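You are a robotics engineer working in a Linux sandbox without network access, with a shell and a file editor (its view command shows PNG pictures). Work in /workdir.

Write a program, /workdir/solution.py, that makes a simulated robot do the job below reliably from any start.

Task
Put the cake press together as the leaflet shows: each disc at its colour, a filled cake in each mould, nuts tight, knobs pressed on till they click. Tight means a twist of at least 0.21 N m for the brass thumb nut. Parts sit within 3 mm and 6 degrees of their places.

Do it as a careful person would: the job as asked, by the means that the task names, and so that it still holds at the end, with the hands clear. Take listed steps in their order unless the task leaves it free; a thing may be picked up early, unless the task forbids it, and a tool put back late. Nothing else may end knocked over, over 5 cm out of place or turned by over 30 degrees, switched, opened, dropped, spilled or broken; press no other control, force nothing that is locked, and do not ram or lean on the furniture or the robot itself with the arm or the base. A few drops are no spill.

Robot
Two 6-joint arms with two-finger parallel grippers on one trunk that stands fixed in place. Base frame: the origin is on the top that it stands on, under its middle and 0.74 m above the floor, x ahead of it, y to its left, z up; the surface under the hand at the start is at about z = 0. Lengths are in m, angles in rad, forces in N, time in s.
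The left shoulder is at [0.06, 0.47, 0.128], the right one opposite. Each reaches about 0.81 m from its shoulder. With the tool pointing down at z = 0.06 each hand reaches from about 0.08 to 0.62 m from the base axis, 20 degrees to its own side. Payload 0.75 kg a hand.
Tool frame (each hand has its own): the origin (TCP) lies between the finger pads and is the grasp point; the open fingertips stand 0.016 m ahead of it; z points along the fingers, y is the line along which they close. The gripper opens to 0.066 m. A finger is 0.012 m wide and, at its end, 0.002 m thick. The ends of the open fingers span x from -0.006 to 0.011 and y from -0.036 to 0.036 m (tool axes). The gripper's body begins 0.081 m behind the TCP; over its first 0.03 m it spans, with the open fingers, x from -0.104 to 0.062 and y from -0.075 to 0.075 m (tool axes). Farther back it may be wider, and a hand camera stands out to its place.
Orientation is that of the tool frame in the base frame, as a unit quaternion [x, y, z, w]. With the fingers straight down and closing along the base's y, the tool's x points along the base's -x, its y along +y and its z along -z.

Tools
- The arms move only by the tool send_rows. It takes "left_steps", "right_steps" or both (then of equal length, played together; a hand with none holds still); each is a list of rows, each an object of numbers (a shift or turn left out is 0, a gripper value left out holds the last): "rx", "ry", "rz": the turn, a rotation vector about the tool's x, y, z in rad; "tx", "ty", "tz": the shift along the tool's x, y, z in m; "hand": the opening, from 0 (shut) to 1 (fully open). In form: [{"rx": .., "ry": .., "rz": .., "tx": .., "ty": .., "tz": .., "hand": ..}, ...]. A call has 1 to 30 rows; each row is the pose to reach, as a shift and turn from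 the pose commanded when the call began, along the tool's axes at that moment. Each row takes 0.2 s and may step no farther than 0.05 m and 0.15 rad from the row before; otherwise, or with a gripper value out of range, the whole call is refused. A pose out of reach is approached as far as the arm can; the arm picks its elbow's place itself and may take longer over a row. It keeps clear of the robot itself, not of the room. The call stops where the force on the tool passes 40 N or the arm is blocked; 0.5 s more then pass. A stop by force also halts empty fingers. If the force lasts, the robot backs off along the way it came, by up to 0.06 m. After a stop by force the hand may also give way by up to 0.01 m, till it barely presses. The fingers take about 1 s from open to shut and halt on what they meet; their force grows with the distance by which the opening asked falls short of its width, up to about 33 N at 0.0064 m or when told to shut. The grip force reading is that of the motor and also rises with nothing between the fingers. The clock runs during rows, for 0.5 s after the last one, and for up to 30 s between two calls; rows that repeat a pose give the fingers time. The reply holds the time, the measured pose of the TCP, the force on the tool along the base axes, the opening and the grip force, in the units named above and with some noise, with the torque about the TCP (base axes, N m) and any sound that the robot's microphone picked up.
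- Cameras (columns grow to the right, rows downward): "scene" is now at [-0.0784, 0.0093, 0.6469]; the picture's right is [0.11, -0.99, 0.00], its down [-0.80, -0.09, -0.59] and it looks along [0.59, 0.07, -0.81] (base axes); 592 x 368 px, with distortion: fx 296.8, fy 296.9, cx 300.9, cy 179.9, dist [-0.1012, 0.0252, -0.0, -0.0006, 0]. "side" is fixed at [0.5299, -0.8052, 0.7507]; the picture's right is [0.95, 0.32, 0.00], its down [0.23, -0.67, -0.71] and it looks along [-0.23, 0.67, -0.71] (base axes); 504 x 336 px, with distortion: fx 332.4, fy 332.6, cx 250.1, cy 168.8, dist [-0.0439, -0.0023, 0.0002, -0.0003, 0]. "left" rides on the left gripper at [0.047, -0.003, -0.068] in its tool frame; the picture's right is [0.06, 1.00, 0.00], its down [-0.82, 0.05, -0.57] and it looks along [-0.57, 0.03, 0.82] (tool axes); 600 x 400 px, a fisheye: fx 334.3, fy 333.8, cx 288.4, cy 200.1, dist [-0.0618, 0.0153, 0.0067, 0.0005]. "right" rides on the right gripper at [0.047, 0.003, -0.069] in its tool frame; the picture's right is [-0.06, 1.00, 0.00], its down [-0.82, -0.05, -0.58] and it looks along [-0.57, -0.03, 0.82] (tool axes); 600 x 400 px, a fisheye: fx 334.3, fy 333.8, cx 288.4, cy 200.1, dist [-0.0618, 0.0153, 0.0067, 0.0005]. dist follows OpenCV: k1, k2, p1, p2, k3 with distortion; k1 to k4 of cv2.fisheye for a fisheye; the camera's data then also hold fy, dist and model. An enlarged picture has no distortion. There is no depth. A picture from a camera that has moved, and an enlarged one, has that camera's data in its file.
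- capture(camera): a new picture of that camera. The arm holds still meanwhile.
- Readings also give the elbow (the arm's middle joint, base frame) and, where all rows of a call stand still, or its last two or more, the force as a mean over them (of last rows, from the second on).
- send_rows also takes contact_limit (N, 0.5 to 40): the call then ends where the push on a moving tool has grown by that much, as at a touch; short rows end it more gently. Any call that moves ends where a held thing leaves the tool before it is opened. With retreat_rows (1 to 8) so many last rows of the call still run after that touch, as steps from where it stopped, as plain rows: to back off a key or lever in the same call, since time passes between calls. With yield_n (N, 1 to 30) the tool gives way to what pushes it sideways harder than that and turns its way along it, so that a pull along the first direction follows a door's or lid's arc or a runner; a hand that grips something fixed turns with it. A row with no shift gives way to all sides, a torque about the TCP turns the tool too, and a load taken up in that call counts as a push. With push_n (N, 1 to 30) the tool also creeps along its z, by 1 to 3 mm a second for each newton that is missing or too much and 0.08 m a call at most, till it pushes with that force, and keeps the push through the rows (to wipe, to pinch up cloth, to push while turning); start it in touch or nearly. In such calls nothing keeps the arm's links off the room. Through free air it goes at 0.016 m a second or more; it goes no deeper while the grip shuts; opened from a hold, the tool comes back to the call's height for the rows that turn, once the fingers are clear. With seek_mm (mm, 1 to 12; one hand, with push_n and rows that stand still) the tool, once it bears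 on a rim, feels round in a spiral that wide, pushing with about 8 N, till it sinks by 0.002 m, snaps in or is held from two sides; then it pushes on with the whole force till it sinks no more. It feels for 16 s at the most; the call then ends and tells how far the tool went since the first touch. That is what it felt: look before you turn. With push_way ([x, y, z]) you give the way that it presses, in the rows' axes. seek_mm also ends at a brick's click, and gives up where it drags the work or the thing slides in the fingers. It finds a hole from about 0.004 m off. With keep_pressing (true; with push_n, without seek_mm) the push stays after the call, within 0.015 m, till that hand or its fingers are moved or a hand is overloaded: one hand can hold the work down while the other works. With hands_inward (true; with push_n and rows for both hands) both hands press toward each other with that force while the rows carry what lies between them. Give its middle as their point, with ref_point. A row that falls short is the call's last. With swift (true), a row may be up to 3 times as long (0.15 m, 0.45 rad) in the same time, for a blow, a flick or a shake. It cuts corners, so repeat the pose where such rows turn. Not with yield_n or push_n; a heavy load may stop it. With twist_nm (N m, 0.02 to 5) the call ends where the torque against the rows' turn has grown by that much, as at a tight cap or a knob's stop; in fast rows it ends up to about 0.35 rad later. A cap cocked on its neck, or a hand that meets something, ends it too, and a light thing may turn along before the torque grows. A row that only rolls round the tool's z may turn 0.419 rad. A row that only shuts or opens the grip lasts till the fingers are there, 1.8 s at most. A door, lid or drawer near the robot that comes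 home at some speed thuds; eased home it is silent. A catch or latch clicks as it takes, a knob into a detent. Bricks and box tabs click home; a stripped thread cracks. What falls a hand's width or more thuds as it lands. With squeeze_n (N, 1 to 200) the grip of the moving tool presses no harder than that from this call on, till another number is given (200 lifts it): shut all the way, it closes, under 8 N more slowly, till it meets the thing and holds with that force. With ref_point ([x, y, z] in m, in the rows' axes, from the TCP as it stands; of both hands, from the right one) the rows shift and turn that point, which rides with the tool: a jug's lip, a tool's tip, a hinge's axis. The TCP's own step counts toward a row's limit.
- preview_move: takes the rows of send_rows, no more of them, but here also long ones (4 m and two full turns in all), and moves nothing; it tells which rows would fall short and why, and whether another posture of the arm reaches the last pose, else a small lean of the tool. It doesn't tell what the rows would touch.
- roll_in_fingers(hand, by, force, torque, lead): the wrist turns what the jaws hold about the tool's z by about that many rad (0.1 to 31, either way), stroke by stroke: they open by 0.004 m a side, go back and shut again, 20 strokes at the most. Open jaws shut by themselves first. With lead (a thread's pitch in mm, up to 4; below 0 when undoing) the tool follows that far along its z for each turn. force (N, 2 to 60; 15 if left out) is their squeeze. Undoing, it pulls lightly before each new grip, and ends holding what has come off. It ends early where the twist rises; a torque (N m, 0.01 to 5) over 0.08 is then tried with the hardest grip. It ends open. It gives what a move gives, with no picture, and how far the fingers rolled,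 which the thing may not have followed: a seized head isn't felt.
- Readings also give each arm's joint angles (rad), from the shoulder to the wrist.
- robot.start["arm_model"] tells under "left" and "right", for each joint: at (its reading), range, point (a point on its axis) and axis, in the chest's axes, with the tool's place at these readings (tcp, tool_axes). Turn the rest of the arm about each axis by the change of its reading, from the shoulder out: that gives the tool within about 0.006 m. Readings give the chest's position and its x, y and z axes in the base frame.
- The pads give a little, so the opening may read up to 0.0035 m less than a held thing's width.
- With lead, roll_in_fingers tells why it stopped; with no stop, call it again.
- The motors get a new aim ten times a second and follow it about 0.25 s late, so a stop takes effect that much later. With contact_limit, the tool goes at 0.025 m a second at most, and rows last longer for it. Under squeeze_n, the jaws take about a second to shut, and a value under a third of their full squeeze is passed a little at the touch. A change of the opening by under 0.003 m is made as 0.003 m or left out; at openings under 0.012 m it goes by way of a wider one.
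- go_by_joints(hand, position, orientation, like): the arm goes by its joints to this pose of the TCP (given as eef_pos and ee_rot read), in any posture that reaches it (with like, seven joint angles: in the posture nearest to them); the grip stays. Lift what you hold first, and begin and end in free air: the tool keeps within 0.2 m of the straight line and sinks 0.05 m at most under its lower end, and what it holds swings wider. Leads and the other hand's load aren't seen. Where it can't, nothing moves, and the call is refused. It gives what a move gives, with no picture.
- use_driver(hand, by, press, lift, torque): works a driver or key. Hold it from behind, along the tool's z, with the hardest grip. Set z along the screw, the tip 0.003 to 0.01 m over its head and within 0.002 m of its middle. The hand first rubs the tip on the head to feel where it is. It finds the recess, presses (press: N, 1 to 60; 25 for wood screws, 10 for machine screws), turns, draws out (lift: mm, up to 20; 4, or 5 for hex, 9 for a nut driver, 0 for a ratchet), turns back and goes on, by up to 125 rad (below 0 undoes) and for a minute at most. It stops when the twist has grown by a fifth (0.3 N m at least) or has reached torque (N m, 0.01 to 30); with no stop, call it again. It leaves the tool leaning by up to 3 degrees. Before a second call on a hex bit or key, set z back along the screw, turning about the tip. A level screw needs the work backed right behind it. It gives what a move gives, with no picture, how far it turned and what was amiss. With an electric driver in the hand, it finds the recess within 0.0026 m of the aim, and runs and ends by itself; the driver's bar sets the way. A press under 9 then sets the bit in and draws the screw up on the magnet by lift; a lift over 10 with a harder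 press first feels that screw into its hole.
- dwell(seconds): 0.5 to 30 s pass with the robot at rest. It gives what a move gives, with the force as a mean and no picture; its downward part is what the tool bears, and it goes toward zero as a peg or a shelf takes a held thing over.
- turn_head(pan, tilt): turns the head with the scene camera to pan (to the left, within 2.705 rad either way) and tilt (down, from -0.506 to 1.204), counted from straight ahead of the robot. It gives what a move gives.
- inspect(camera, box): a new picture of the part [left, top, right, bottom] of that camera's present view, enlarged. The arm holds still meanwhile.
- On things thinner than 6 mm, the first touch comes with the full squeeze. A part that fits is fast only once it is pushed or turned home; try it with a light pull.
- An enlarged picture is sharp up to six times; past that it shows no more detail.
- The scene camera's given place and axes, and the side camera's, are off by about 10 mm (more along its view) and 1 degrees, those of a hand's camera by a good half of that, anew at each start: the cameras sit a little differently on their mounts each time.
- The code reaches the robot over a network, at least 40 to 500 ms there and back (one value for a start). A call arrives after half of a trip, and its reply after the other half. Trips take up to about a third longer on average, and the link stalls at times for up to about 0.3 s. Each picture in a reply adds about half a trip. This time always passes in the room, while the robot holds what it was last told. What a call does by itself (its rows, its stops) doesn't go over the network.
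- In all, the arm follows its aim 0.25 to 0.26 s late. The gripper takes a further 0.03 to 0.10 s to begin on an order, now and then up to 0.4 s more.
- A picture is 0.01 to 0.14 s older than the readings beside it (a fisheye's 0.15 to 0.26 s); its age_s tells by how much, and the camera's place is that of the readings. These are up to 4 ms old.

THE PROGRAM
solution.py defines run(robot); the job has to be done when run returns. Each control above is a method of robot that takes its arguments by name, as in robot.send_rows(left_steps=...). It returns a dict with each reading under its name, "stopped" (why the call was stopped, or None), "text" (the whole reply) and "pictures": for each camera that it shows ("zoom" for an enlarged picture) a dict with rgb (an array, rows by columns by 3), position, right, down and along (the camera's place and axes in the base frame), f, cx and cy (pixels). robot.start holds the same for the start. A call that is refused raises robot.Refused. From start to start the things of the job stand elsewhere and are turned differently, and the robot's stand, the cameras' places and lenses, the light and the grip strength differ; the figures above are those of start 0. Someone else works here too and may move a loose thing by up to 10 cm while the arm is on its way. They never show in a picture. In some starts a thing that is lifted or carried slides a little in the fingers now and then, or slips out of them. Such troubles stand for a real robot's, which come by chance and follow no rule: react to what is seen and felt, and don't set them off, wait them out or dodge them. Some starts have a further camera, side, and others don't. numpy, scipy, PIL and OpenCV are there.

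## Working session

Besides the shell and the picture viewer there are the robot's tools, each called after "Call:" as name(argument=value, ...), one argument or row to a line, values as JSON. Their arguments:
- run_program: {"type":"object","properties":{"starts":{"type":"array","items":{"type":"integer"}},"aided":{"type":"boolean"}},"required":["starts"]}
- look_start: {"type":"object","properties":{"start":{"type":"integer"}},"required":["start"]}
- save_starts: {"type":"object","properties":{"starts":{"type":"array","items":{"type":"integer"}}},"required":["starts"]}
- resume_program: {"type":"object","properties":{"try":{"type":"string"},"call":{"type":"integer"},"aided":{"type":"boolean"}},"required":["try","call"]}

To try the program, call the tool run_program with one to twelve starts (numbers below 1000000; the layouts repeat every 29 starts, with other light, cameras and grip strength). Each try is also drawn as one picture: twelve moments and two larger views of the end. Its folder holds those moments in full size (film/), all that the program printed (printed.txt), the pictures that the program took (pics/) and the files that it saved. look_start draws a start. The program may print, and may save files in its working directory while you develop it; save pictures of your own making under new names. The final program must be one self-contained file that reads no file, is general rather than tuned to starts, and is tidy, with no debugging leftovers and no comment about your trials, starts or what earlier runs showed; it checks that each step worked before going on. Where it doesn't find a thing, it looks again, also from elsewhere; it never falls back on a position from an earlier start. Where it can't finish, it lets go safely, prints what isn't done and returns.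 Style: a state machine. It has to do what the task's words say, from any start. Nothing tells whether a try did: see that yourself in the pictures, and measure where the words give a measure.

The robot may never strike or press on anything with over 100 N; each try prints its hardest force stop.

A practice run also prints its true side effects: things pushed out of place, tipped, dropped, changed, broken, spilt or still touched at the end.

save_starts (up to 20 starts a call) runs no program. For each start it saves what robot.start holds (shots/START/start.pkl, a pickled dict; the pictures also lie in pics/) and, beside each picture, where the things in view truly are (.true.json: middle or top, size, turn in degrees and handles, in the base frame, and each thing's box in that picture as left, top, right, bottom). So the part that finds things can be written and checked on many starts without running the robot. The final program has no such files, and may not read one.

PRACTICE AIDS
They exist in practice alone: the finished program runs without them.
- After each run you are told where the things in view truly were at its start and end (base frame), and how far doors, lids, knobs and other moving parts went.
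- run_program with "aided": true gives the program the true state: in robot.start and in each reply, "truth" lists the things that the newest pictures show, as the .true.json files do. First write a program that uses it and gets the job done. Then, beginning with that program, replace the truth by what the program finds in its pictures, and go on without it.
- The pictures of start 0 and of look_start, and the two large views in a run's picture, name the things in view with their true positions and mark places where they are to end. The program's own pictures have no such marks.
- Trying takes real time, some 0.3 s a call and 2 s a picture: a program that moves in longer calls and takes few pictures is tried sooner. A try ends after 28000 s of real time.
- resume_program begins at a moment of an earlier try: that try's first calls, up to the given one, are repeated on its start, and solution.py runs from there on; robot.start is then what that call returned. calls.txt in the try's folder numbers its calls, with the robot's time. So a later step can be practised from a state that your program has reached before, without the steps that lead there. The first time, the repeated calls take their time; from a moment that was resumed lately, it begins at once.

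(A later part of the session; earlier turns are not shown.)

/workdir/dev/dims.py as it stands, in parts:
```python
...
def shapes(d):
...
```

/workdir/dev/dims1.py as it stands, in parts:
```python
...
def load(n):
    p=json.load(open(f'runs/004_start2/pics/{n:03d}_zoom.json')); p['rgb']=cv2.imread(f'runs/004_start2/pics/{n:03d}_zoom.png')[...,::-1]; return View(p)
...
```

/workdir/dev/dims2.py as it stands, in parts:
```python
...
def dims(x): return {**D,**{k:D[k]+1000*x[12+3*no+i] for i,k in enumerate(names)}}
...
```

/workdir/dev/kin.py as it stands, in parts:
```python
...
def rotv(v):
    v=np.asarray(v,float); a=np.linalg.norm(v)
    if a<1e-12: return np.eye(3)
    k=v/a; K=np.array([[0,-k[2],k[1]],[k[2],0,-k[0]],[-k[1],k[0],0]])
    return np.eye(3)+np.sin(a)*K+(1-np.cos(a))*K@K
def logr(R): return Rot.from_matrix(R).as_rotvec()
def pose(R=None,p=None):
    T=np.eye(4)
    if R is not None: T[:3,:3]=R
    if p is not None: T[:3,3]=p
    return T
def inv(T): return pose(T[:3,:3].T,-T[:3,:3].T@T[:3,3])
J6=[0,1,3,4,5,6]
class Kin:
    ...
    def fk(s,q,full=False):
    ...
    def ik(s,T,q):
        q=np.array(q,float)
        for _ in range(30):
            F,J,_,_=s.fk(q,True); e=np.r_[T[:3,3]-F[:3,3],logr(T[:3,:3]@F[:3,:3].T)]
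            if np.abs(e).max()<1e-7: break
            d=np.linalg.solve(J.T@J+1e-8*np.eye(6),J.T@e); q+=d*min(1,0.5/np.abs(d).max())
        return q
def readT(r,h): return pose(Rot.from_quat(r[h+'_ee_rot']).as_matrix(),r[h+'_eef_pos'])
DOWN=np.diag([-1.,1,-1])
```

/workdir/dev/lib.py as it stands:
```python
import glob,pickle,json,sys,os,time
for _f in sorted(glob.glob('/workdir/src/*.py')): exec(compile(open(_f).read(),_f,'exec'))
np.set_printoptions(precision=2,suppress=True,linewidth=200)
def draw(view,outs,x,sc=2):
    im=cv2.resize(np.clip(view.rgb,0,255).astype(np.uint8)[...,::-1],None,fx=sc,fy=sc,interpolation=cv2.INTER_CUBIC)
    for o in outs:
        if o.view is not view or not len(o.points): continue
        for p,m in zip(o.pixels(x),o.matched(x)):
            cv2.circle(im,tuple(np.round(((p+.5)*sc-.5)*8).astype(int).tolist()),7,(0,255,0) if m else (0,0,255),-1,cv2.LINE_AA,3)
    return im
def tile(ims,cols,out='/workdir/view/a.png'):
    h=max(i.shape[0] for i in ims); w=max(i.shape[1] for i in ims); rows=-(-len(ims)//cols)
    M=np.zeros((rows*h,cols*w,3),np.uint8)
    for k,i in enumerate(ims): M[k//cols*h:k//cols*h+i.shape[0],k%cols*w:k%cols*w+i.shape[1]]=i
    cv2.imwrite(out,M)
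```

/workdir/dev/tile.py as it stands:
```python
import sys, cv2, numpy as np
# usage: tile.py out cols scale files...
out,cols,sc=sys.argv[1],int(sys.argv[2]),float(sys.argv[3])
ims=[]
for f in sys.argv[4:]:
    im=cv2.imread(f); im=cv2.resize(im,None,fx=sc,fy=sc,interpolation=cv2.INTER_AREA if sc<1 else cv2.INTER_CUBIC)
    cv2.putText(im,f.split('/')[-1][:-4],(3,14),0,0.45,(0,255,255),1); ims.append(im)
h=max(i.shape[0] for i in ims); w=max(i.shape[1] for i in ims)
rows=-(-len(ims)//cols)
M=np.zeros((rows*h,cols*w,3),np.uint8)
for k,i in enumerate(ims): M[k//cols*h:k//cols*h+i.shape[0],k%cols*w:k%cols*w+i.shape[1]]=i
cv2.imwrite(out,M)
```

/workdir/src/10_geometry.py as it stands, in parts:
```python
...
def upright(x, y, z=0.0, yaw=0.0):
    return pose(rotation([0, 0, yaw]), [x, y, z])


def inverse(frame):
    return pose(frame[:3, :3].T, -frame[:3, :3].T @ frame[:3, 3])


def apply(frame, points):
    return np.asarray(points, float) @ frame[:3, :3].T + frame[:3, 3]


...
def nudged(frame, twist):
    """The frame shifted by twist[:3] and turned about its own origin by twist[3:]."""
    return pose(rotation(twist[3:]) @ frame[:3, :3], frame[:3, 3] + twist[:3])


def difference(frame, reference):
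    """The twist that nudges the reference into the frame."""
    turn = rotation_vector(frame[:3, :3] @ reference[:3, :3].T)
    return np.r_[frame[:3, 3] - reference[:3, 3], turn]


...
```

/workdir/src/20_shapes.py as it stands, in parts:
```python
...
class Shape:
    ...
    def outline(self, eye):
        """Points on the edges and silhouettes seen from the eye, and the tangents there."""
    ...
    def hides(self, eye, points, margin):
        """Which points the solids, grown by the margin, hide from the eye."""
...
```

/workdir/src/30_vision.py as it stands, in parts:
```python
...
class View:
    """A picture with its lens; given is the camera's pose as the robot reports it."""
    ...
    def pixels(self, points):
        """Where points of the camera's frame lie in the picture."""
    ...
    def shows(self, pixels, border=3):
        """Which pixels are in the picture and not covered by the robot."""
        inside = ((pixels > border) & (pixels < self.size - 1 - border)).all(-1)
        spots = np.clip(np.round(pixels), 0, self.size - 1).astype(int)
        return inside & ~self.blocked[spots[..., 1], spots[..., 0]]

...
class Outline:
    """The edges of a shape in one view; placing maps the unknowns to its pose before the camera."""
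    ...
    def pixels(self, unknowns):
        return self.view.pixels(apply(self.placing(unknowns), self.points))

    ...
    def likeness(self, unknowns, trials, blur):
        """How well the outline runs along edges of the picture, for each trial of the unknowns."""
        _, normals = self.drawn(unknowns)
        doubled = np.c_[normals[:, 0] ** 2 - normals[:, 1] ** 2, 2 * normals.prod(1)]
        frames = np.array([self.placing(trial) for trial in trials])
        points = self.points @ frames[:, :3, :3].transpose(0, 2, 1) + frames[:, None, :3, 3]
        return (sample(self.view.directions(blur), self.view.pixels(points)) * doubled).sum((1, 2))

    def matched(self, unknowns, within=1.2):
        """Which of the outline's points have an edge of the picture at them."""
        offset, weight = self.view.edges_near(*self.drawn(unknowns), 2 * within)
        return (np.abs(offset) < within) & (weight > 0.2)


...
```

```bash
cd /workdir
cat > dev/cal1.py <<'E'
from dims import *
from kin import Kin,readT,J6
d,OB=pickle.load(open('dev/dims.pkl','rb')); S=shapes(d)
def world_outline(v,cam):
    P=[];Tn=[]
    for j,o in enumerate(OB):
        if o[0]=='nut': continue
        F=upright(o[1],o[2],0,o[3]); p,t=S[o[0]].outline(apply(inverse(F),cam[:3,3])); p=apply(F,p); t=t@F[:3,:3].T
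        m=np.ones(len(p),bool)
        for jj,oo in enumerate(OB):
            if jj!=j: G=inverse(upright(oo[1],oo[2],0,oo[3])); m&=~S[oo[0]].hides(apply(G,cam[:3,3]),apply(G,p),.001)
        P.append(p[m]);Tn.append(t[m])
    P=np.vstack(P);Tn=np.vstack(Tn); m=v.shows(v.pixels(apply(inverse(cam),P)))
    return Outline(v,P[m],Tn[m],lambda x:inverse(cam@nudged(np.eye(4),x)))
def locate(v,cam,span):
    o=world_outline(v,cam); o.points=o.points[::3]; o.tangents=o.tangents[::3]
    g=np.arange(-span,span+.01,.5)*DEG
    tr=np.array([[0,0,z,a,b,c] for a in g for b in g for c in np.array([-4,-2,0,2,4] if span>3 else [-1.5,0,1.5])*DEG for z in ((-.012,0,.012) if span>3 else (0,))])
    sc=np.concatenate([o.likeness(np.zeros(6),tr[i:i+2000],2.5) for i in range(0,len(tr),2000)]); best=None
    for k in np.argsort(-sc)[:4]:
        c=cam@nudged(np.eye(4),tr[k])
        for rs in ([8,6,5,4],[3,3,2,2,1.5]):
            o=world_outline(v,c); x,C=fit([o],np.zeros(6),[.02]*3+[.1]*3,rs); c=c@nudged(np.eye(4),x)
        m=o.matched(x)
        if best is None or m.sum()>best[0]: best=(m.sum(),m.mean(),c,C,o,x)
    return best
if __name__=='__main__':
  out={}; ims=[]
  for s in (2,31,60):
    L=pickle.load(open(f'runs/006_start{s}/log.pkl','rb'))
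    for h in ('left','right'):
        K=Kin(L[0][2]['arm_model'][h]); R=[]; last=None
        for n,kw,r in L:
            if h+'_eef_pos' in r: last=r
            if n=='capture' and kw['camera']==h: R.append((last,View(r['pictures'][h])))
        mask=np.percentile([v.rgb.max(2) for _,v in R[:12]],80,axis=0)<85
        mask=cv2.dilate(mask.astype(np.uint8),np.ones((9,9)))>0
        corr=None; out[s,h]=[]
        for i,(r,v) in enumerate(R):
            v.blocked=mask
            b=locate(v,v.given@corr,3) if corr is not None else None
            if b is None or b[1]<.55: b=locate(v,v.given,8)
            if b[1]>.55: corr=inverse(v.given)@b[2]
            T=readT(r,h); q=K.ik(T,np.array(r[h+'_joint angles'])[J6])
            out[s,h].append(dict(T=T,q=q,given=v.given,cam=b[2],C=b[3],m=b[1],K=K,r={k:w for k,w in r.items() if k!='pictures'}))
            if s==60 and i in(0,3,8): ims.append(draw(v,[b[4]],b[5],1))
  pickle.dump(out,open('dev/cal1.pkl','wb')); tile(ims,3)
E
time python3 dev/cal1.py; cat > dev/cal2.py <<'E'
from lib import *
import kin
out=pickle.load(open('dev/cal1.pkl','rb'))
np.set_printoptions(precision=1)
for k in out:
    print(k,[round(e['m'],2).item() for e in out[k]])
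for k in [(60,'left')]:
    for e in out[k]:
        d=difference(inverse(e['given'])@e['cam'],np.eye(4)); w=difference(e['cam'],e['given']); M=inverse(e['T'])@e['given']
        print(e['T'][:3,3]*100,'%.1f'%e['q'][5],'cam',d[:3]*1000,d[3:]*1000,'world',w[:3]*1000,w[3:]*1000,'M',M[:3,3]*1000)
E
python3 dev/cal2.py
```

```text
(2, 'left') [0.85, 0.86, 0.86, 0.86, 0.79, 0.84, 0.86, 0.85, 0.88, 0.92, 0.87, 0.87, 0.83, 0.85, 0.86, 0.87, 0.85, 0.86, 0.86, 0.85, 0.88, 0.86, 0.86, 0.86, 0.87, 0.86, 0.9]
(2, 'right') [0.88, 0.85, 0.83, 0.9, 0.79, 0.83, 0.82, 0.84, 0.83, 0.82, 0.83, 0.83, 0.83, 0.83, 0.84, 0.83, 0.83, 0.84, 0.91]
(31, 'left') [0.84, 0.85, 0.85, 0.85, 0.82, 0.83, 0.86, 0.83, 0.89, 0.92, 0.88, 0.86, 0.82, 0.85, 0.86, 0.86, 0.86, 0.86, 0.87, 0.86, 0.86, 0.85, 0.86, 0.86, 0.86, 0.86, 0.9]
(31, 'right') [0.93, 0.84, 0.85, 0.88, 0.83, 0.83, 0.84, 0.84, 0.84, 0.84, 0.83, 0.83, 0.83, 0.82, 0.82, 0.84, 0.82, 0.82, 0.91]
(60, 'left') [0.77, 0.84, 0.82, 0.82, 0.8, 0.78, 0.82, 0.74, 0.84, 0.9, 0.86, 0.79, 0.78, 0.8, 0.81, 0.79, 0.8, 0.79, 0.8, 0.8, 0.79, 0.8, 0.8, 0.8, 0.79, 0.8, 0.85]
(60, 'right') [0.93, 0.85, 0.84, 0.88, 0.84, 0.84, 0.85, 0.83, 0.84, 0.83, 0.84, 0.84, 0.82, 0.82, 0.83, 0.83, 0.82, 0.85, 0.89]
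[25.2 33.5 36.7] 0.6 cam [ -1.1   3.2 -11.5] [ 18.1 -40.7  16.5] world [-3.9 -1.4 11.3] [-25.1  16.7 -36.7] M [ 47.3  -2.7 -68.3]
[ 8.1 32.9 24.9] 0.5 cam [ -4.7   1.  -11.9] [ 15.3 -38.6   4.3] world [-7.4  1.6 10.4] [ -6.4  32.7 -25.2] M [ 47.2  -2.8 -68.6]
[18.  33.  19.9] -0.0 cam [ -5.5   3.  -10.6] [ -4.6 -34.1  -8.8] world [-6.5  0.4 10.4] [-28.9  11.7 -16.9] M [ 47.1  -3.  -68.5]
[27.7 33.1 24.4] -0.5 cam [-5.   1.7 -9.6] [-17.4 -29.6  -7.9] world [-8.3  1.8  7. ] [-26.1  14.4 -18.7] M [ 47.2  -2.7 -68.8]
[ 8.  18.2 27.1] 1.5 cam [ -2.5   4.  -11.9] [37.7 -5.2 23.2] world [-6.1 -2.1 11.1] [ 15.7  36.7 -19.8] M [ 47.1  -2.7 -68.7]
[17.9 18.1 26.4] 0.3 cam [ -3.4   1.1 -10.5] [  9.3 -42.6   7.4] world [-6.  -0.6  9.3] [-11.3  36.9 -21.6] M [ 47.1  -2.9 -68.8]
[27.9 18.  21.4] 0.4 cam [ -2.4   2.4 -10.6] [ 15.3 -37.3  -2.9] world [-5.8 -1.   9.5] [-16.3  33.2 -16.3] M [ 47.6  -3.  -68.4]
[18.1  3.1 20.4] 1.7 cam [-2.   5.8 -9.3] [36.3 -6.7 33.6] world [-1.3 -4.6 10.1] [  3.1  45.3 -20.8] M [ 47.4  -2.8 -68.3]
[28.1  2.6 22.8] 1.4 cam [ -2.    6.8 -10.9] [ 34.6 -11.7  16. ] world [-0.4 -0.6 13. ] [-12.2  29.5 -24. ] M [ 46.9  -2.7 -68.7]
[29.   6.3 19.6] -0.3 cam [ -1.8   1.1 -10.9] [-14.8 -41.1  -1.8] world [-2.9  4.6  9.7] [-22.9  30.8 -21.1] M [ 47.4  -3.3 -68.5]
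[29.   6.3 19.7] 0.4 cam [ -0.9   3.8 -11.3] [ 14.  -39.1  -1.3] world [-3.1  1.  11.5] [-18.1  31.3 -20.4] M [ 47.4  -3.  -68.4]
[29.   6.3 19.7] 1.0 cam [ -1.1   6.  -10.8] [ 33.  -24.8   9.7] world [-1.  -1.5 12.3] [-16.7  32.8 -21.1] M [ 47.5  -2.6 -68.5]
[29.   6.3 19.6] 1.7 cam [-3.4  7.  -9.9] [35.9 -0.2 26. ] world [ 2.5 -2.8 12. ] [-14.   36.9 -20.3] M [ 47.3  -2.4 -68.7]
[29.   6.4 19.7] 2.4 cam [-5.   6.2 -9.3] [21.2 17.6 37.5] world [ 5.1 -1.2 11.1] [-16.8  38.8 -19.3] M [ 47.   -2.7 -68.7]
[27.8  6.5 19.3] 1.1 cam [ -2.2   5.1 -10.8] [ 31.5 -20.3   9.5] world [-1.8 -2.5 11.8] [-13.3  30.9 -19.1] M [ 47.2  -2.4 -68.9]
[28.1  6.4 18.3] 1.1 cam [ -0.9   6.3 -10.8] [ 35.8 -24.6   8.3] world [-0.8 -1.4 12.4] [-17.9  35.4 -19.5] M [ 47.1  -2.6 -68.6]
[28.   6.7 19.4] 1.1 cam [ -2.    5.2 -10.8] [ 30.8 -20.7   9.3] world [-1.8 -2.2 11.8] [-13.6  30.2 -19.2] M [ 47.5  -2.5 -68.5]
[28.   6.2 18.1] 1.1 cam [ -0.9   6.7 -10.8] [ 36.9 -24.6   7.9] world [-0.4 -1.4 12.7] [-18.2  36.5 -18.9] M [ 47.3  -2.5 -68.6]
[27.9  6.4 17.8] 1.1 cam [ -0.9   6.4 -10.5] [ 36.6 -23.8   8.1] world [-0.5 -1.4 12.3] [-17.5  36.4 -18.6] M [ 47.1  -2.7 -68.6]
[28.1  6.3 18.3] 1.1 cam [ -0.8   6.6 -10.6] [ 36.7 -24.5   8.3] world [-0.4 -1.2 12.4] [-17.9  36.3 -19.4] M [ 47.3  -2.7 -68.6]
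[28.1  6.3 18.3] 1.1 cam [ -1.2   6.2 -10.6] [ 35.5 -24.4   8.2] world [-0.7 -1.7 12.2] [-17.6  35.2 -19.4] M [ 47.2  -2.2 -68.7]
[28.1  6.3 18.3] 1.1 cam [ -0.9   6.6 -10.4] [ 36.9 -24.2   8. ] world [-0.3 -1.3 12.3] [-18.   36.4 -19.1] M [ 47.4  -2.6 -68.7]
[28.   6.7 19.4] 1.1 cam [ -1.7   5.3 -11. ] [ 31.7 -21.    9.2] world [-1.8 -1.9 12. ] [-13.9  31.1 -19.3] M [ 47.1  -2.9 -68.6]
[28.1  6.3 18. ] 1.1 cam [ -0.9   6.5 -10.7] [ 36.8 -24.8   8.6] world [-0.5 -1.4 12.5] [-17.9  36.6 -19.5] M [ 47.3  -2.7 -68.4]
[28.2  6.4 18.2] 1.1 cam [ -0.6   6.3 -10.7] [ 35.6 -25.    8.3] world [-0.7 -1.1 12.4] [-18.1  35.3 -19.6] M [ 47.4  -3.1 -68.6]
[27.9  6.5 18.9] 1.1 cam [ -1.5   5.  -11. ] [ 31.9 -21.7   9.3] world [-2.  -1.9 11.9] [-14.5  31.6 -19.2] M [ 47.   -2.6 -68.7]
[28.   6.5  7.9] 1.1 cam [ -2.7   5.8 -10.4] [ 31.  -13.8  -1.9] world [-1.1 -2.8 11.8] [-14.2  30.2  -6.1] M [ 47.4  -2.7 -68.6]
real	1m2.369s
user	1m2.123s
sys	0m0.756s
```

```bash
cd /workdir; cat > dev/cal3.py <<'E'
from lib import *
import kin
out=pickle.load(open('dev/cal1.pkl','rb'))
np.set_printoptions(precision=1)
def model(x,e,M0,opt):
    K=e['K']; q=e['q']; T,J,P,A=K.fk(q,True)
    lever=np.cross(A,T[:3,3]-P)[:,2]
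    dq=x[6:12]+opt[0]*x[12:18]*lever/.4+opt[1]*(x[18:24]*np.sin(q)+x[24:30]*np.cos(q))+opt[2]*(x[30:36]*np.sin(2*q)+x[36:42]*np.cos(2*q))
    B=pose(None,P[1])@nudged(np.eye(4),opt[3]*x[42:48])@pose(None,-P[1])
    return B@K.fk(q+dq)@nudged(M0,x[:6])
for opt in ((0,0,0,0),(1,0,0,1),(1,1,0,1),(1,1,1,1)):
  print(opt)
  for k in out:
    E=out[k]; M0=inverse(E[0]['T'])@E[0]['given']
    sp=np.r_[[.005]*3,[.02]*3,[.03]*6,[.03]*6,[.02]*24,[.003]*3,[.01]*3]
    f=lambda x:np.array([difference(e['cam'],model(x,e,M0,opt)) for e in E])
    s=least_squares(lambda x:np.r_[(f(x)/[.0005,.0005,.0005,.002,.002,.002]).ravel(),x/sp],np.zeros(len(sp)),max_nfev=5)
    r=f(s.x)*1000; print(k,np.sqrt((r**2).mean(0)),s.x[:12]*1000)
    if k==(60,'left') and opt==(1,0,0,1): print(np.c_[r,[e['T'][:3,3]*1000 for e in E]],s.x[12:18]*1000,s.x[42:]*1000)
E
python3 dev/cal3.py
```

```text
(0, 0, 0, 0)
(2, 'left') [0.4 0.4 0.3 0.9 0.9 0.8] [  9.7   5.5  -4.5  -4.6  -8.4   7.7 -15.2  -4.    0.1  40.3   3.9 -27.5]
(2, 'right') [0.3 0.2 0.2 0.6 0.9 1.1] [ 7.8  3.2 -0.5 -8.4 -3.2 -0.1 -0.7 -2.3 -4.   7.8 -3.7  4.3]
(31, 'left') [0.3 0.3 0.3 0.9 1.  1. ] [  0.2   3.2   1.7   5.   -3.9   8.3 -14.8  -4.   -0.1  40.    4.2 -24.2]
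(31, 'right') [0.2 0.3 0.3 0.8 0.6 1.3] [  2.4  -3.    5.1 -14.   -7.1   4.7   0.5  -3.6   1.3   7.2  -8.1   5.4]
(60, 'left') [0.6 0.5 0.4 1.6 2.3 0.9] [  2.8  -4.   -9.2  -6.   -2.2  12.7 -16.1  -4.8   2.8  41.2   1.5 -21.9]
(60, 'right') [0.2 0.4 0.3 0.6 0.9 0.8] [-5.8  0.8 -8.2  3.6 -4.5  0.4 -0.2 -3.2 -1.3  7.9 -5.4  2.9]
(1, 0, 0, 1)
(2, 'left') [0.1 0.2 0.2 0.8 0.7 0.8] [  9.4   4.8  -5.1  -5.3  -8.1   7.3 -11.4  -1.9  -3.4  39.4   5.  -25.3]
(2, 'right') [0.2 0.1 0.2 0.7 0.9 1. ] [ 7.5  3.  -1.8 -8.4 -3.5 -0.3 -1.6 -2.4 -6.5  6.2 -3.6  3.5]
(31, 'left') [0.2 0.2 0.2 0.8 0.9 1. ] [ -0.2   2.6   1.    4.3  -3.6   8.1 -11.7  -1.6  -1.9  39.1   4.4 -22.6]
(31, 'right') [0.2 0.2 0.2 0.8 0.6 1.2] [  2.1  -3.2   3.6 -13.8  -7.    4.3  -1.2  -4.    7.9   4.8 -11.2   4. ]
(60, 'left') [0.5 0.4 0.3 1.7 2.1 0.9] [  2.4  -4.6  -9.8  -7.2  -1.9  12.7 -13.7   2.   -3.7  40.5   3.5 -21. ]
[[ -0.2   0.3   0.2   0.1  -2.2   0.3 251.6 334.7 366.8]
 [  0.6   0.3  -0.4   0.2  -0.8   0.6  80.6 329.2 249.2]
 [  0.3  -0.1  -0.2  -0.4   0.7   0.  180.2 330.2 198.6]
 [  0.2  -0.   -0.1   0.5   0.6   0.1 276.5 331.3 244.1]
 [  0.4  -0.7   1.1   2.8   1.7  -0.4  80.2 182.1 270.7]
 [ -1.1  -0.4  -0.4   1.   -4.7   1.1 178.6 180.8 264.3]
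 [ -0.5  -0.2  -0.2  -0.8  -0.4  -0.5 278.9 179.8 214.2]
 [ -0.3  -0.5  -0.2   2.4  -1.1   0.9 180.8  30.9 204.2]
 [ -0.1  -0.2   0.    0.3  -0.3   0.4 281.   26.3 227.5]
 [ -0.3   0.1  -0.3  -0.2  -0.8   0.1 289.7  62.6 196.4]
 [ -0.1  -0.2   0.1   0.6   0.2   1.3 290.2  63.1 196.5]
 [ -0.2   0.1   0.   -0.8   0.   -0.7 290.2  63.3 196.5]
 [  0.1  -0.5  -0.    1.1   0.    1.2 290.   63.5 196.4]
 [  0.   -0.4  -0.3   2.8  -1.3   2.  290.2  63.9 196.6]
 [ -0.6  -0.6  -0.2   2.3  -1.9  -0.6 278.1  65.4 192.9]
 [  0.4   0.6   0.2  -3.2   1.3  -1.1 281.4  63.7 183.3]
 [ -0.8  -0.5  -0.5   1.3  -4.   -0.3 280.3  67.  194. ]
 [  0.6   0.7   0.5  -1.9   4.6  -1.4 279.7  62.4 180.7]
 [  0.7   0.6   0.2  -1.9   3.3  -1.6 279.1  63.7 178.1]
 [  0.6   0.6   0.2  -1.6   1.2  -1.3 280.6  62.9 183. ]
 [  0.4   0.6   0.2  -2.7   1.5   0.  280.8  63.3 183.1]
 [  0.6   0.6   0.2  -2.7   2.7   0.3 280.7  63.4 183.3]
 [ -0.5  -0.6  -0.3   1.5  -2.2   0.6 280.3  66.6 193.7]
 [  0.4   0.4   0.2  -1.1   3.5   0.1 280.6  62.9 180.4]
 [  0.2   0.3   0.2  -1.    0.4  -0.8 282.3  63.6 182.2]
 [ -0.5  -0.2  -0.2   1.5  -2.1  -0.8 279.   65.2 189.2]
 [ -0.5  -0.2  -0.2   0.5  -1.1   0.  279.6  65.4  78.7]] [-0.   1.2  0.2  8.3  2.1  0. ] [-0.8  1.6 -1.2 -2.5 -0.   1.5]
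(60, 'right') [0.1 0.2 0.2 0.7 1.  0.7] [-6.2  0.7 -8.4  3.8 -4.4  0.  -1.3 -1.1 -7.2  5.8 -4.4  1.8]
(1, 1, 0, 1)
(2, 'left') [0.1 0.2 0.2 0.7 0.7 0.7] [  9.4   4.8  -4.9  -5.2  -8.1   7.6 -12.4  -4.1  -1.6  30.5   1.5 -26.1]
(2, 'right') [0.2 0.1 0.2 0.6 0.9 0.7] [ 7.5  2.8 -1.5 -8.  -3.5  0.2 -1.9 -0.3 -9.1  5.4 -3.4  4.2]
(31, 'left') [0.1 0.1 0.2 0.8 0.9 0.9] [ -0.2   2.6   0.9   4.3  -3.6   7.9 -11.4  -2.5   3.5  29.1   0.9 -22.1]
(31, 'right') [0.2 0.2 0.2 0.7 0.6 1. ] [  2.1  -3.3   4.3 -13.3  -7.    5.1  -0.4  -0.6   1.9   4.5  -5.4   5.6]
(60, 'left') [0.5 0.4 0.3 1.7 2.1 0.7] [  2.4  -4.6 -10.3  -7.2  -2.   12.3 -16.1  -2.6   8.5  30.2  -1.1 -19.9]
(60, 'right') [0.1 0.2 0.2 0.7 0.9 0.6] [-6.   0.8 -7.9  4.  -4.4  0.7 -5.1  0.  -7.9  5.2 -1.7  3.6]
(1, 1, 1, 1)
(2, 'left') [0.1 0.2 0.2 0.7 0.7 0.7] [  9.4   4.8  -4.8  -5.2  -8.1   6.7 -10.3  -1.3  -4.2  31.9   2.8 -23.9]
(2, 'right') [0.2 0.1 0.2 0.6 0.9 0.7] [ 7.5  2.8 -1.4 -7.8 -3.6 -0.1 -1.1  0.4 -6.4  4.2 -4.1  3.5]
(31, 'left') [0.1 0.1 0.2 0.8 0.9 0.9] [ -0.2   2.6   0.8   4.3  -3.6   8.   -9.6  -3.5   1.   28.7   1.5 -22.3]
(31, 'right') [0.1 0.2 0.2 0.7 0.6 1. ] [  2.3  -3.2   4.5 -13.4  -7.    4.2  -0.3  -0.7   1.8   4.   -3.6   3.9]
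(60, 'left') [0.5 0.4 0.3 1.6 2.1 0.7] [  2.4  -4.6 -10.2  -7.2  -2.   13.7 -12.7  -3.3   5.5  29.1   0.6 -23.2]
(60, 'right') [0.1 0.2 0.2 0.7 0.9 0.6] [-5.8  0.8 -7.6  4.  -4.4  0.1 -1.8 -0.3 -6.9  5.3 -2.1  2.1]
```

```bash
cd /workdir
cat > solution.py <<'E'
import numpy as np, pickle, time, sys, os
sys.path.insert(0,'/workdir/dev')
from kin import *
LOG=[]
def run(robot):
    def call(name,note=None,**kw):
        r=getattr(robot,name)(**kw)
        LOG.append((name,dict(kw,note=note),r))
        if r['stopped']: print(r['stopped'])
        return r
    def go(h,T): return call('go_by_joints',hand=h,position=T[:3,3].tolist(),orientation=Rot.from_matrix(T[:3,:3]).as_quat().tolist())
    LOG.append(('start',{},robot.start))
    H=('left','right'); K={h:Kin(robot.start['arm_model'][h]) for h in H}; cmd={}; q={}
    for h,sg in zip(H,(1,-1)):
        cmd[h]=pose(DOWN,[0.3,sg*.47,.28]); r=go(h,cmd[h]); q[h]=K[h].ik(cmd[h],np.array(r[h+'_joint angles'])[J6])
    print(robot.preview_move(left_steps=[{'tx':0.0},{'tx':-1.0}]))
    for o in (1,.75,.5,.25,0):
        call('send_rows',left_steps=[{'hand':o}]*3,right_steps=[{'hand':o}]*3)
        for h in H:
            call('capture',camera=h)
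            if o in(.5,0): call('inspect',camera=h,box=[180,100,400,246])
    call('send_rows',left_steps=[{'hand':1}],right_steps=[{'hand':1}])
    if abs(robot.start['left_eef_pos'][1]-0.38)<.002:
        call('turn_head',pan=-0.15,tilt=0.78)
        call('inspect',camera='scene',box=[120,170,400,345])
        for a in (0,np.pi/2):
            z=np.array([0,1.,0]); x=rotv(z*a)@np.array([-.717,0,.696])
            try: go('right',pose(np.c_[x,np.cross(z,x),z],[.25,0.0,.30]))
            except robot.Refused as e: print(e); continue
            call('dwell',seconds=1); call('inspect',camera='scene',box=[200,60,560,290]); call('inspect',camera='scene',box=[220,135,360,225])
        r=call('go_by_joints',hand='right',position=[.3,-.47,.28],orientation=[0,1,0,0],like=[0,-.3,0,1.6,0,1.8,0])
    rng=np.random.default_rng(1)
    for i in range(45):
        tgt={}
        for h,sg in zip(H,(1,-1)):
            if i%3==0:
                rad=rng.uniform(.14,.62); az=-sg*rng.uniform(-.1,.3); tilt=np.clip((rad-.48)*5,0,.7)+rng.uniform(0,.15)
                T=pose(rotv([0,0,az])@rotv([0,-tilt,0])@rotv([0,0,rng.uniform(-1,1)])@DOWN,[.06+rad*np.cos(az),sg*.47+rad*np.sin(az),rng.uniform(.17,.22)])
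                tgt[h]=K[h].ik(T,q[h])
            else: tgt[h]=q[h]+rng.choice([-1,1],6)*rng.uniform(.03,.05,6)*[.5,1.2,1,1,1,1]*([1,1,1,1,1,1])
        n=int(max(np.abs(tgt[h]-q[h]).max() for h in H)/.06)+4; n=min(n,29); kw={}
        for h in H:
            rows=[]
            for k in range(1,n+2):
                s=min(k/n,1); s=s*s*(3-2*s); D=inv(cmd[h])@K[h].fk(q[h]+s*(tgt[h]-q[h]))
                rows.append(dict(zip(('tx','ty','tz','rx','ry','rz'),np.r_[D[:3,3],logr(D[:3,:3])].tolist())))
            kw[h+'_steps']=rows
        if min(K[h].fk(tgt[h])[2,3] for h in H)<.16: continue
        try: call('send_rows',note=(dict(q),tgt),**kw)
        except robot.Refused as e: print(e); continue
        call('dwell',seconds=1)
        for h in H: q[h]=tgt[h]; cmd[h]=K[h].fk(q[h])
    pickle.dump(LOG,open('log.pkl','wb'))
E
```

```text
(no output)
```

Call:
run_program(
  starts=[2,60,10],
)

```text
start 2: the program ran to its end; ended at 193 s after 106 calls; force stops 0; side effects: none; picture: runs/007_start2/film.png
truly, at the start (base frame, m): red pattern disc middle [0.385, 0.237, 0.007], turned -86.0 degrees; tall ring mould middle [0.316, 0.391, 0.025], turned 176.0 degrees; filled cake middle [0.403, -0.272, 0.017], turned -87.0 degrees; plunger middle [0.009, -0.125, 0.057], turned 107.0 degrees; yellow pattern disc middle [0.388, 0.31, 0.007], turned 180.0 degrees; tall ring mould middle [0.472, 0.357, 0.025], turned 179.0 degrees; filled cake middle [0.478, -0.269, 0.017], turned -17.0 degrees; plunger middle [0.417, 0.116, 0.057], turned 123.0 degrees; green pattern disc middle [0.3, 0.317, 0.007], turned -84.0 degrees; tall ring mould middle [0.579, 0.461, 0.025], turned -28.0 degrees; filled cake middle [0.553, -0.265, 0.017], turned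 53.0 degrees; plunger middle [0.403, -0.012, 0.057], turned -63.0 degrees; guide bar middle [0.127, 0.039, 0.006], turned -73.0 degrees; black knob middle [0.127, 0.26, 0.014], turned -76.0 degrees; black knob middle [0.215, 0.276, 0.014], turned -95.0 degrees; black knob middle [0.06, 0.345, 0.014], turned 86.0 degrees
truly, at the end (base frame, m): red pattern disc middle [0.385, 0.237, 0.007], turned -86.0 degrees; tall ring mould middle [0.316, 0.391, 0.025], turned 176.0 degrees; filled cake middle [0.403, -0.272, 0.017], turned -87.0 degrees; plunger middle [0.009, -0.125, 0.057], turned 107.0 degrees; yellow pattern disc middle [0.388, 0.31, 0.007], turned 180.0 degrees; tall ring mould middle [0.472, 0.357, 0.025], turned 179.0 degrees; filled cake middle [0.478, -0.269, 0.017], turned -17.0 degrees; plunger middle [0.417, 0.116, 0.057], turned 123.0 degrees; green pattern disc middle [0.3, 0.317, 0.007], turned -84.0 degrees; tall ring mould middle [0.579, 0.461, 0.025], turned -28.0 degrees; filled cake middle [0.553, -0.265, 0.017], turned 53.0 degrees; plunger middle [0.403, -0.012, 0.057], turned -63.0 degrees; guide bar middle [0.127, 0.039, 0.006], turned -73.0 degrees; black knob middle [0.127, 0.26, 0.014], turned -76.0 degrees; black knob middle [0.215, 0.276, 0.014], turned -95.0 degrees; black knob middle [0.06, 0.345, 0.014], turned 86.0 degrees
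{'stopped': None, 'text': 'left hand would fall short: row 2 (row 2: joint 5 at its end (1 is at the shoulder); short by 0.745 m and 0.0 rad; no clear posture reaches the last pose from here)', 'left hand would fall short': 'row 2 (row 2: joint 5 at its end (1 is at the shoulder); short by 0.745 m and 0.0 rad; no clear posture reaches the last pose from here)', 'pictures': {}}

start 60: the program ran to its end; ended at 203 s after 95 calls; force stops 0; side effects: none; picture: runs/007_start60/film.png
truly, at the start (base frame, m): red pattern disc middle [0.385, 0.237, 0.007], turned -86.0 degrees; tall ring mould middle [0.316, 0.391, 0.025], turned 176.0 degrees; filled cake middle [0.403, -0.272, 0.017], turned -87.0 degrees; plunger middle [0.009, -0.125, 0.057], turned 107.0 degrees; yellow pattern disc middle [0.388, 0.31, 0.007], turned 180.0 degrees; tall ring mould middle [0.472, 0.357, 0.025], turned 179.0 degrees; filled cake middle [0.478, -0.269, 0.017], turned -17.0 degrees; plunger middle [0.417, 0.116, 0.057], turned 123.0 degrees; green pattern disc middle [0.3, 0.317, 0.007], turned -84.0 degrees; tall ring mould middle [0.579, 0.461, 0.025], turned -28.0 degrees; filled cake middle [0.553, -0.265, 0.017], turned 53.0 degrees; plunger middle [0.403, -0.012, 0.057], turned -63.0 degrees; guide bar middle [0.127, 0.039, 0.006], turned -73.0 degrees; black knob middle [0.127, 0.26, 0.014], turned -76.0 degrees; black knob middle [0.215, 0.276, 0.014], turned -95.0 degrees; black knob middle [0.06, 0.345, 0.014], turned 86.0 degrees
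truly, at the end (base frame, m): red pattern disc middle [0.385, 0.237, 0.007], turned -86.0 degrees; tall ring mould middle [0.316, 0.391, 0.025], turned 176.0 degrees; filled cake middle [0.403, -0.272, 0.017], turned -87.0 degrees; plunger middle [0.009, -0.125, 0.057], turned 107.0 degrees; yellow pattern disc middle [0.388, 0.31, 0.007], turned 180.0 degrees; tall ring mould middle [0.472, 0.357, 0.025], turned 179.0 degrees; filled cake middle [0.478, -0.269, 0.017], turned -17.0 degrees; plunger middle [0.417, 0.116, 0.057], turned 123.0 degrees; green pattern disc middle [0.3, 0.317, 0.007], turned -84.0 degrees; tall ring mould middle [0.579, 0.461, 0.025], turned -28.0 degrees; filled cake middle [0.553, -0.265, 0.017], turned 53.0 degrees; plunger middle [0.403, -0.012, 0.057], turned -63.0 degrees; guide bar middle [0.127, 0.039, 0.006], turned -73.0 degrees; black knob middle [0.127, 0.26, 0.014], turned -76.0 degrees; black knob middle [0.215, 0.276, 0.014], turned -95.0 degrees; black knob middle [0.06, 0.345, 0.014], turned 86.0 degrees
{'stopped': None, 'text': 'left hand would fall short: row 2 (row 2: joint 5 at its end (1 is at the shoulder); short by 0.745 m and 0.0 rad; no clear posture reaches the last pose from here)', 'left hand would fall short': 'row 2 (row 2: joint 5 at its end (1 is at the shoulder); short by 0.745 m and 0.0 rad; no clear posture reaches the last pose from here)', 'pictures': {}}

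start 10: the program ran to its end; ended at 186 s after 95 calls; force stops 0; side effects: none; picture: runs/007_start10/film.png
truly, at the start (base frame, m): red pattern disc middle [0.438, 0.227, 0.007], turned -75.0 degrees; tall ring mould middle [0.379, 0.392, 0.025], turned -77.0 degrees; filled cake middle [0.362, -0.289, 0.017], turned -107.0 degrees; plunger middle [0.248, -0.227, 0.057], turned 160.0 degrees; yellow pattern disc middle [0.478, 0.348, 0.007], turned -93.0 degrees; tall ring mould middle [0.334, 0.551, 0.025], turned 75.0 degrees; filled cake middle [0.434, -0.311, 0.017], turned -37.0 degrees; plunger middle [0.385, -0.122, 0.057], turned 112.0 degrees; green pattern disc middle [0.215, 0.384, 0.007], turned -4.0 degrees; tall ring mould middle [0.495, 0.487, 0.025], turned 16.0 degrees; filled cake middle [0.506, -0.333, 0.017], turned 33.0 degrees; plunger middle [0.462, 0.024, 0.057], turned 96.0 degrees; guide bar middle [0.196, 0.084, 0.006], turned -92.0 degrees; black knob middle [0.026, 0.172, 0.014], turned 167.0 degrees; black knob middle [0.147, 0.329, 0.014], turned -20.0 degrees; black knob middle [0.259, 0.456, 0.014], turned 138.0 degrees
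truly, at the end (base frame, m): red pattern disc middle [0.438, 0.227, 0.007], turned -75.0 degrees; tall ring mould middle [0.379, 0.392, 0.025], turned -77.0 degrees; filled cake middle [0.362, -0.289, 0.017], turned -107.0 degrees; plunger middle [0.248, -0.227, 0.057], turned 160.0 degrees; yellow pattern disc middle [0.478, 0.348, 0.007], turned -93.0 degrees; tall ring mould middle [0.334, 0.551, 0.025], turned 75.0 degrees; filled cake middle [0.434, -0.311, 0.017], turned -37.0 degrees; plunger middle [0.385, -0.122, 0.057], turned 112.0 degrees; green pattern disc middle [0.215, 0.384, 0.007], turned -4.0 degrees; tall ring mould middle [0.495, 0.487, 0.025], turned 16.0 degrees; filled cake middle [0.506, -0.333, 0.017], turned 33.0 degrees; plunger middle [0.462, 0.024, 0.057], turned 96.0 degrees; guide bar middle [0.196, 0.084, 0.006], turned -92.0 degrees; black knob middle [0.026, 0.172, 0.014], turned 167.0 degrees; black knob middle [0.147, 0.329, 0.014], turned -20.0 degrees; black knob middle [0.259, 0.456, 0.014], turned 138.0 degrees
{'stopped': None, 'text': 'left hand would fall short: row 2 (row 2: joint 5 at its end (1 is at the shoulder); short by 0.744 m and 0.0 rad; no clear posture reaches the last pose from here)', 'left hand would fall short': 'row 2 (row 2: joint 5 at its end (1 is at the shoulder); short by 0.744 m and 0.0 rad; no clear posture reaches the last pose from here)', 'pictures': {}}
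```

```bash
cd /workdir; ls runs/007_start2/pics/*.png | grep -v /000 | xargs -n1 basename | tr '\n' ' '; cat > dev/fric1.py <<'E'
from kin import *
import pickle
np.set_printoptions(precision=1,suppress=True,linewidth=200)
for s in (2,60,10):
    L=pickle.load(open(f'runs/007_start{s}/log.pkl','rb'))
    for h in ('left','right'):
        K=Kin(L[0][2]['arm_model'][h]); E=[];E2=[];G=[];Sg=[];Tq=[]
        for i,(n,kw,r) in enumerate(L):
            if n=='send_rows' and kw['note']:
                a,b=kw['note'][0][h],kw['note'][1][h]; qm=K.ik(readT(r,h),b); r2=L[i+1][2]
                E.append(qm-b); E2.append(K.ik(readT(r2,h),b)-b); Sg.append(np.clip((b-a)/.03,-1,1))
                T,J,P,A=K.fk(qm,True); t=np.zeros(6)
                for m,c,upto in ((.8,P[1]+.7*(P[2]-P[1]),2),(.74,P[2]+.63*(P[4]-P[2]),3),(.9,P[4]+.5*(T[:3,3]-P[4])-.012*T[:3,0],6)):
                    t[:upto]+=(np.cross(A,c-P)[:,2]*-9.81*m)[:upto]
                G.append(t); Tq.append(J.T@np.r_[r2[h+'_contact_force'],r2[h+'_moment']])
        E,E2,G,Sg,Tq=map(np.array,(E,E2,G,Sg,Tq)); print(s,h,len(E),'drift',(E2-E).std(0)*1000)
        for j in range(6):
            X=np.c_[G[:,j],-Sg[:,j],-Sg[:,j]*np.abs(G[:,j]),np.ones(len(G))]
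            o=[]
            for e in (E,E2):
                c=np.linalg.lstsq(X,e[:,j]*1000,rcond=1e-6)[0]; o+=[c,'rms %.1f'%(e[:,j]*1000-X@c).std()]
            k=np.linalg.lstsq(np.c_[E2[:,j],G[:,j],np.ones(len(G))],Tq[:,j],rcond=1e-6)[0]
            if s!=60 or h=='left': print('  j',j,*o,'kp',k,'G %.1f..%.1f'%(G[:,j].min(),G[:,j].max()))
E
python3 dev/fric1.py;  python3 dev/tile.py view/a.png 3 1 $(ls runs/007_start2/pics/*zoom.png | sed -n '1p;5,9p')
```

```text
005_left.png 006_right.png 009_left.png 010_right.png 012_left.png 013_zoom.png 014_right.png 015_zoom.png 017_left.png 018_right.png 021_left.png 022_zoom.png 023_right.png 024_zoom.png 027_zoom.png 031_zoom.png 032_zoom.png 036_zoom.png 037_zoom.png 2 left 36 drift [1.2 1.1 1.7 1.2 1.6 2.1]
  j 0 [0.  2.4 0.  0.2] rms 2.7 [0.  2.3 0.  0.5] rms 2.0 kp [36.4  0.  -0.1] G 0.0..0.0
  j 1 [ 3.  11.   1.2  2. ] rms 4.1 [ 3.1 10.1  1.2  0.9] rms 3.8 kp [-9.2  0.1 -0.1] G 0.3..8.9
  j 2 [-3.3 -0.2  2.1 19.1] rms 3.6 [-4.  -0.2  1.8 22. ] rms 3.6 kp [393.9   2.1 -10.5] G 3.9..4.6
  j 3 [  8.    2.1 -11.9  -0.4] rms 2.2 [  8.2   2.2 -15.4  -1. ] rms 2.0 kp [ 8.3  0.1 -0. ] G -0.1..0.1
  j 4 [10.5  2.6  2.8 -0.1] rms 3.1 [14.7  1.8  0.7 -1. ] rms 3.1 kp [-145.6    3.5   -0.2] G 0.0..0.6
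  j 5 [-0.5  2.7 61.   0.2] rms 3.8 [15.8  2.6 35.5  1.1] rms 3.2 kp [ 5.  -0.1 -0. ] G -0.1..0.0
2 right 36 drift [1.  0.9 1.3 1.3 1.3 1.5]
  j 0 [ 0.   2.9  0.  -0.6] rms 2.3 [ 0.   2.2  0.  -0.7] rms 2.2 kp [52.5  0.   0.1] G 0.0..0.0
  j 1 [ 2.8 10.9  1.1  2.4] rms 2.6 [ 2.8 10.5  1.   2.6] rms 2.6 kp [33.8  0.1 -0.2] G 1.0..8.6
  j 2 [-2.4 -0.6  1.6 15.4] rms 3.4 [-3.5 -1.   1.5 19.4] rms 3.2 kp [378.8   3.9 -18.3] G 4.0..4.6
  j 3 [-2.4  2.8  7.2  0.3] rms 2.0 [-5.1  2.  12.9  0.4] rms 1.8 kp [15.3  0.6  0. ] G -0.1..0.1
  j 4 [6.6 3.4 4.  0.6] rms 3.2 [8.7 3.  3.1 0.3] rms 3.1 kp [166.3   1.3  -0.7] G 0.0..0.6
  j 5 [  6.4   3.7 -16.3  -1.2] rms 3.8 [41.   3.6 20.5 -1. ] rms 3.9 kp [ 3.1 -1.5  0. ] G -0.0..0.0
60 left 36 drift [1.  1.1 1.8 1.  1.4 1.7]
  j 0 [0.  2.8 0.  0.4] rms 2.6 [0.  2.3 0.  0.2] rms 2.6 kp [31.1  0.   0. ] G 0.0..0.0
  j 1 [ 2.9 10.7  1.2  1.8] rms 3.9 [2.8 9.8 1.2 1.8] rms 3.8 kp [ 5.8  0.1 -0. ] G 0.2..8.9
  j 2 [ 0.9 21.3 -3.1  3. ] rms 3.2 [ 1.1 19.1 -2.9  1.7] rms 3.0 kp [381.1  -1.5   4.3] G 3.9..4.6
  j 3 [-4.2  0.2 33.7 -0.9] rms 2.7 [-1.7  0.3 21.8 -0.8] rms 2.9 kp [ 7.5 -0.6 -0. ] G -0.1..0.1
  j 4 [ 1.8  5.  -1.3 -0.6] rms 2.9 [ 0.1  4.   2.1 -0.4] rms 2.7 kp [-22.3   0.    0.1] G 0.0..0.6
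  j 5 [30.3  3.9 31.   0.2] rms 3.5 [31.1  3.7 37.6  0.2] rms 4.1 kp [ 2.5 -0.5 -0. ] G -0.1..0.0
60 right 36 drift [0.9 1.3 1.9 1.7 1.8 1.6]
10 left 36 drift [0.9 0.9 1.7 1.1 1.  1.1]
  j 0 [ 0.   1.3  0.  -0.5] rms 3.5 [ 0.   0.9  0.  -0.5] rms 3.8 kp [28.  0. -0.] G 0.0..0.0
  j 1 [2.6 9.4 1.1 2.8] rms 3.9 [2.7 9.3 1.  2.4] rms 3.7 kp [-2.3  0.1 -0.2] G 0.3..8.8
  j 2 [  9.4  10.6  -0.8 -32.3] rms 3.6 [  7.9  15.8  -2.3 -26.5] rms 3.2 kp [420.3  -3.3  11.4] G 3.9..4.6
  j 3 [-13.1   2.2  -8.5  -0.3] rms 2.2 [-7.3  2.1 -8.8 -0.1] rms 2.2 kp [ 2.1 -0.4 -0.1] G -0.1..0.1
  j 4 [ 9.2  3.4 -9.7  0.4] rms 2.4 [ 5.6  3.  -6.3  0.7] rms 2.1 kp [127.5  -0.4   0.1] G -0.0..0.6
  j 5 [66.7  2.7 39.6 -0.4] rms 4.2 [70.7  2.8 38.1 -0.2] rms 4.5 kp [ 3.5 -0.3 -0. ] G -0.1..0.0
10 right 36 drift [1.1 1.  1.3 1.1 1.  1.4]
  j 0 [ 0.   1.9  0.  -0.8] rms 3.3 [ 0.   1.5  0.  -0.8] rms 3.1 kp [12.2  0.   0. ] G 0.0..0.0
  j 1 [ 2.6 10.3  1.3  2.4] rms 2.9 [2.6 9.9 1.2 2.2] rms 3.0 kp [22.7  0.   0.1] G 1.0..8.6
  j 2 [-4.9 -2.2  2.3 27.5] rms 3.4 [ -3.8 -14.9   5.1  23. ] rms 3.4 kp [360.2   1.2  -7.6] G 4.0..4.6
  j 3 [15.   2.7 -6.8 -0.6] rms 2.0 [13.   2.6 -7.  -0.4] rms 1.9 kp [24.6 -0.   0. ] G -0.1..0.1
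  j 4 [ 2.9  4.   0.5 -0.1] rms 3.2 [ 2.7  3.5  1.8 -0.2] rms 3.1 kp [146.    1.3  -0.5] G 0.0..0.6
  j 5 [204.8   3.7 103.4  -0.5] rms 3.8 [199.7   3.9  78.6  -0.7] rms 3.7 kp [ 2.3 -0.8 -0. ] G -0.0..0.0
```

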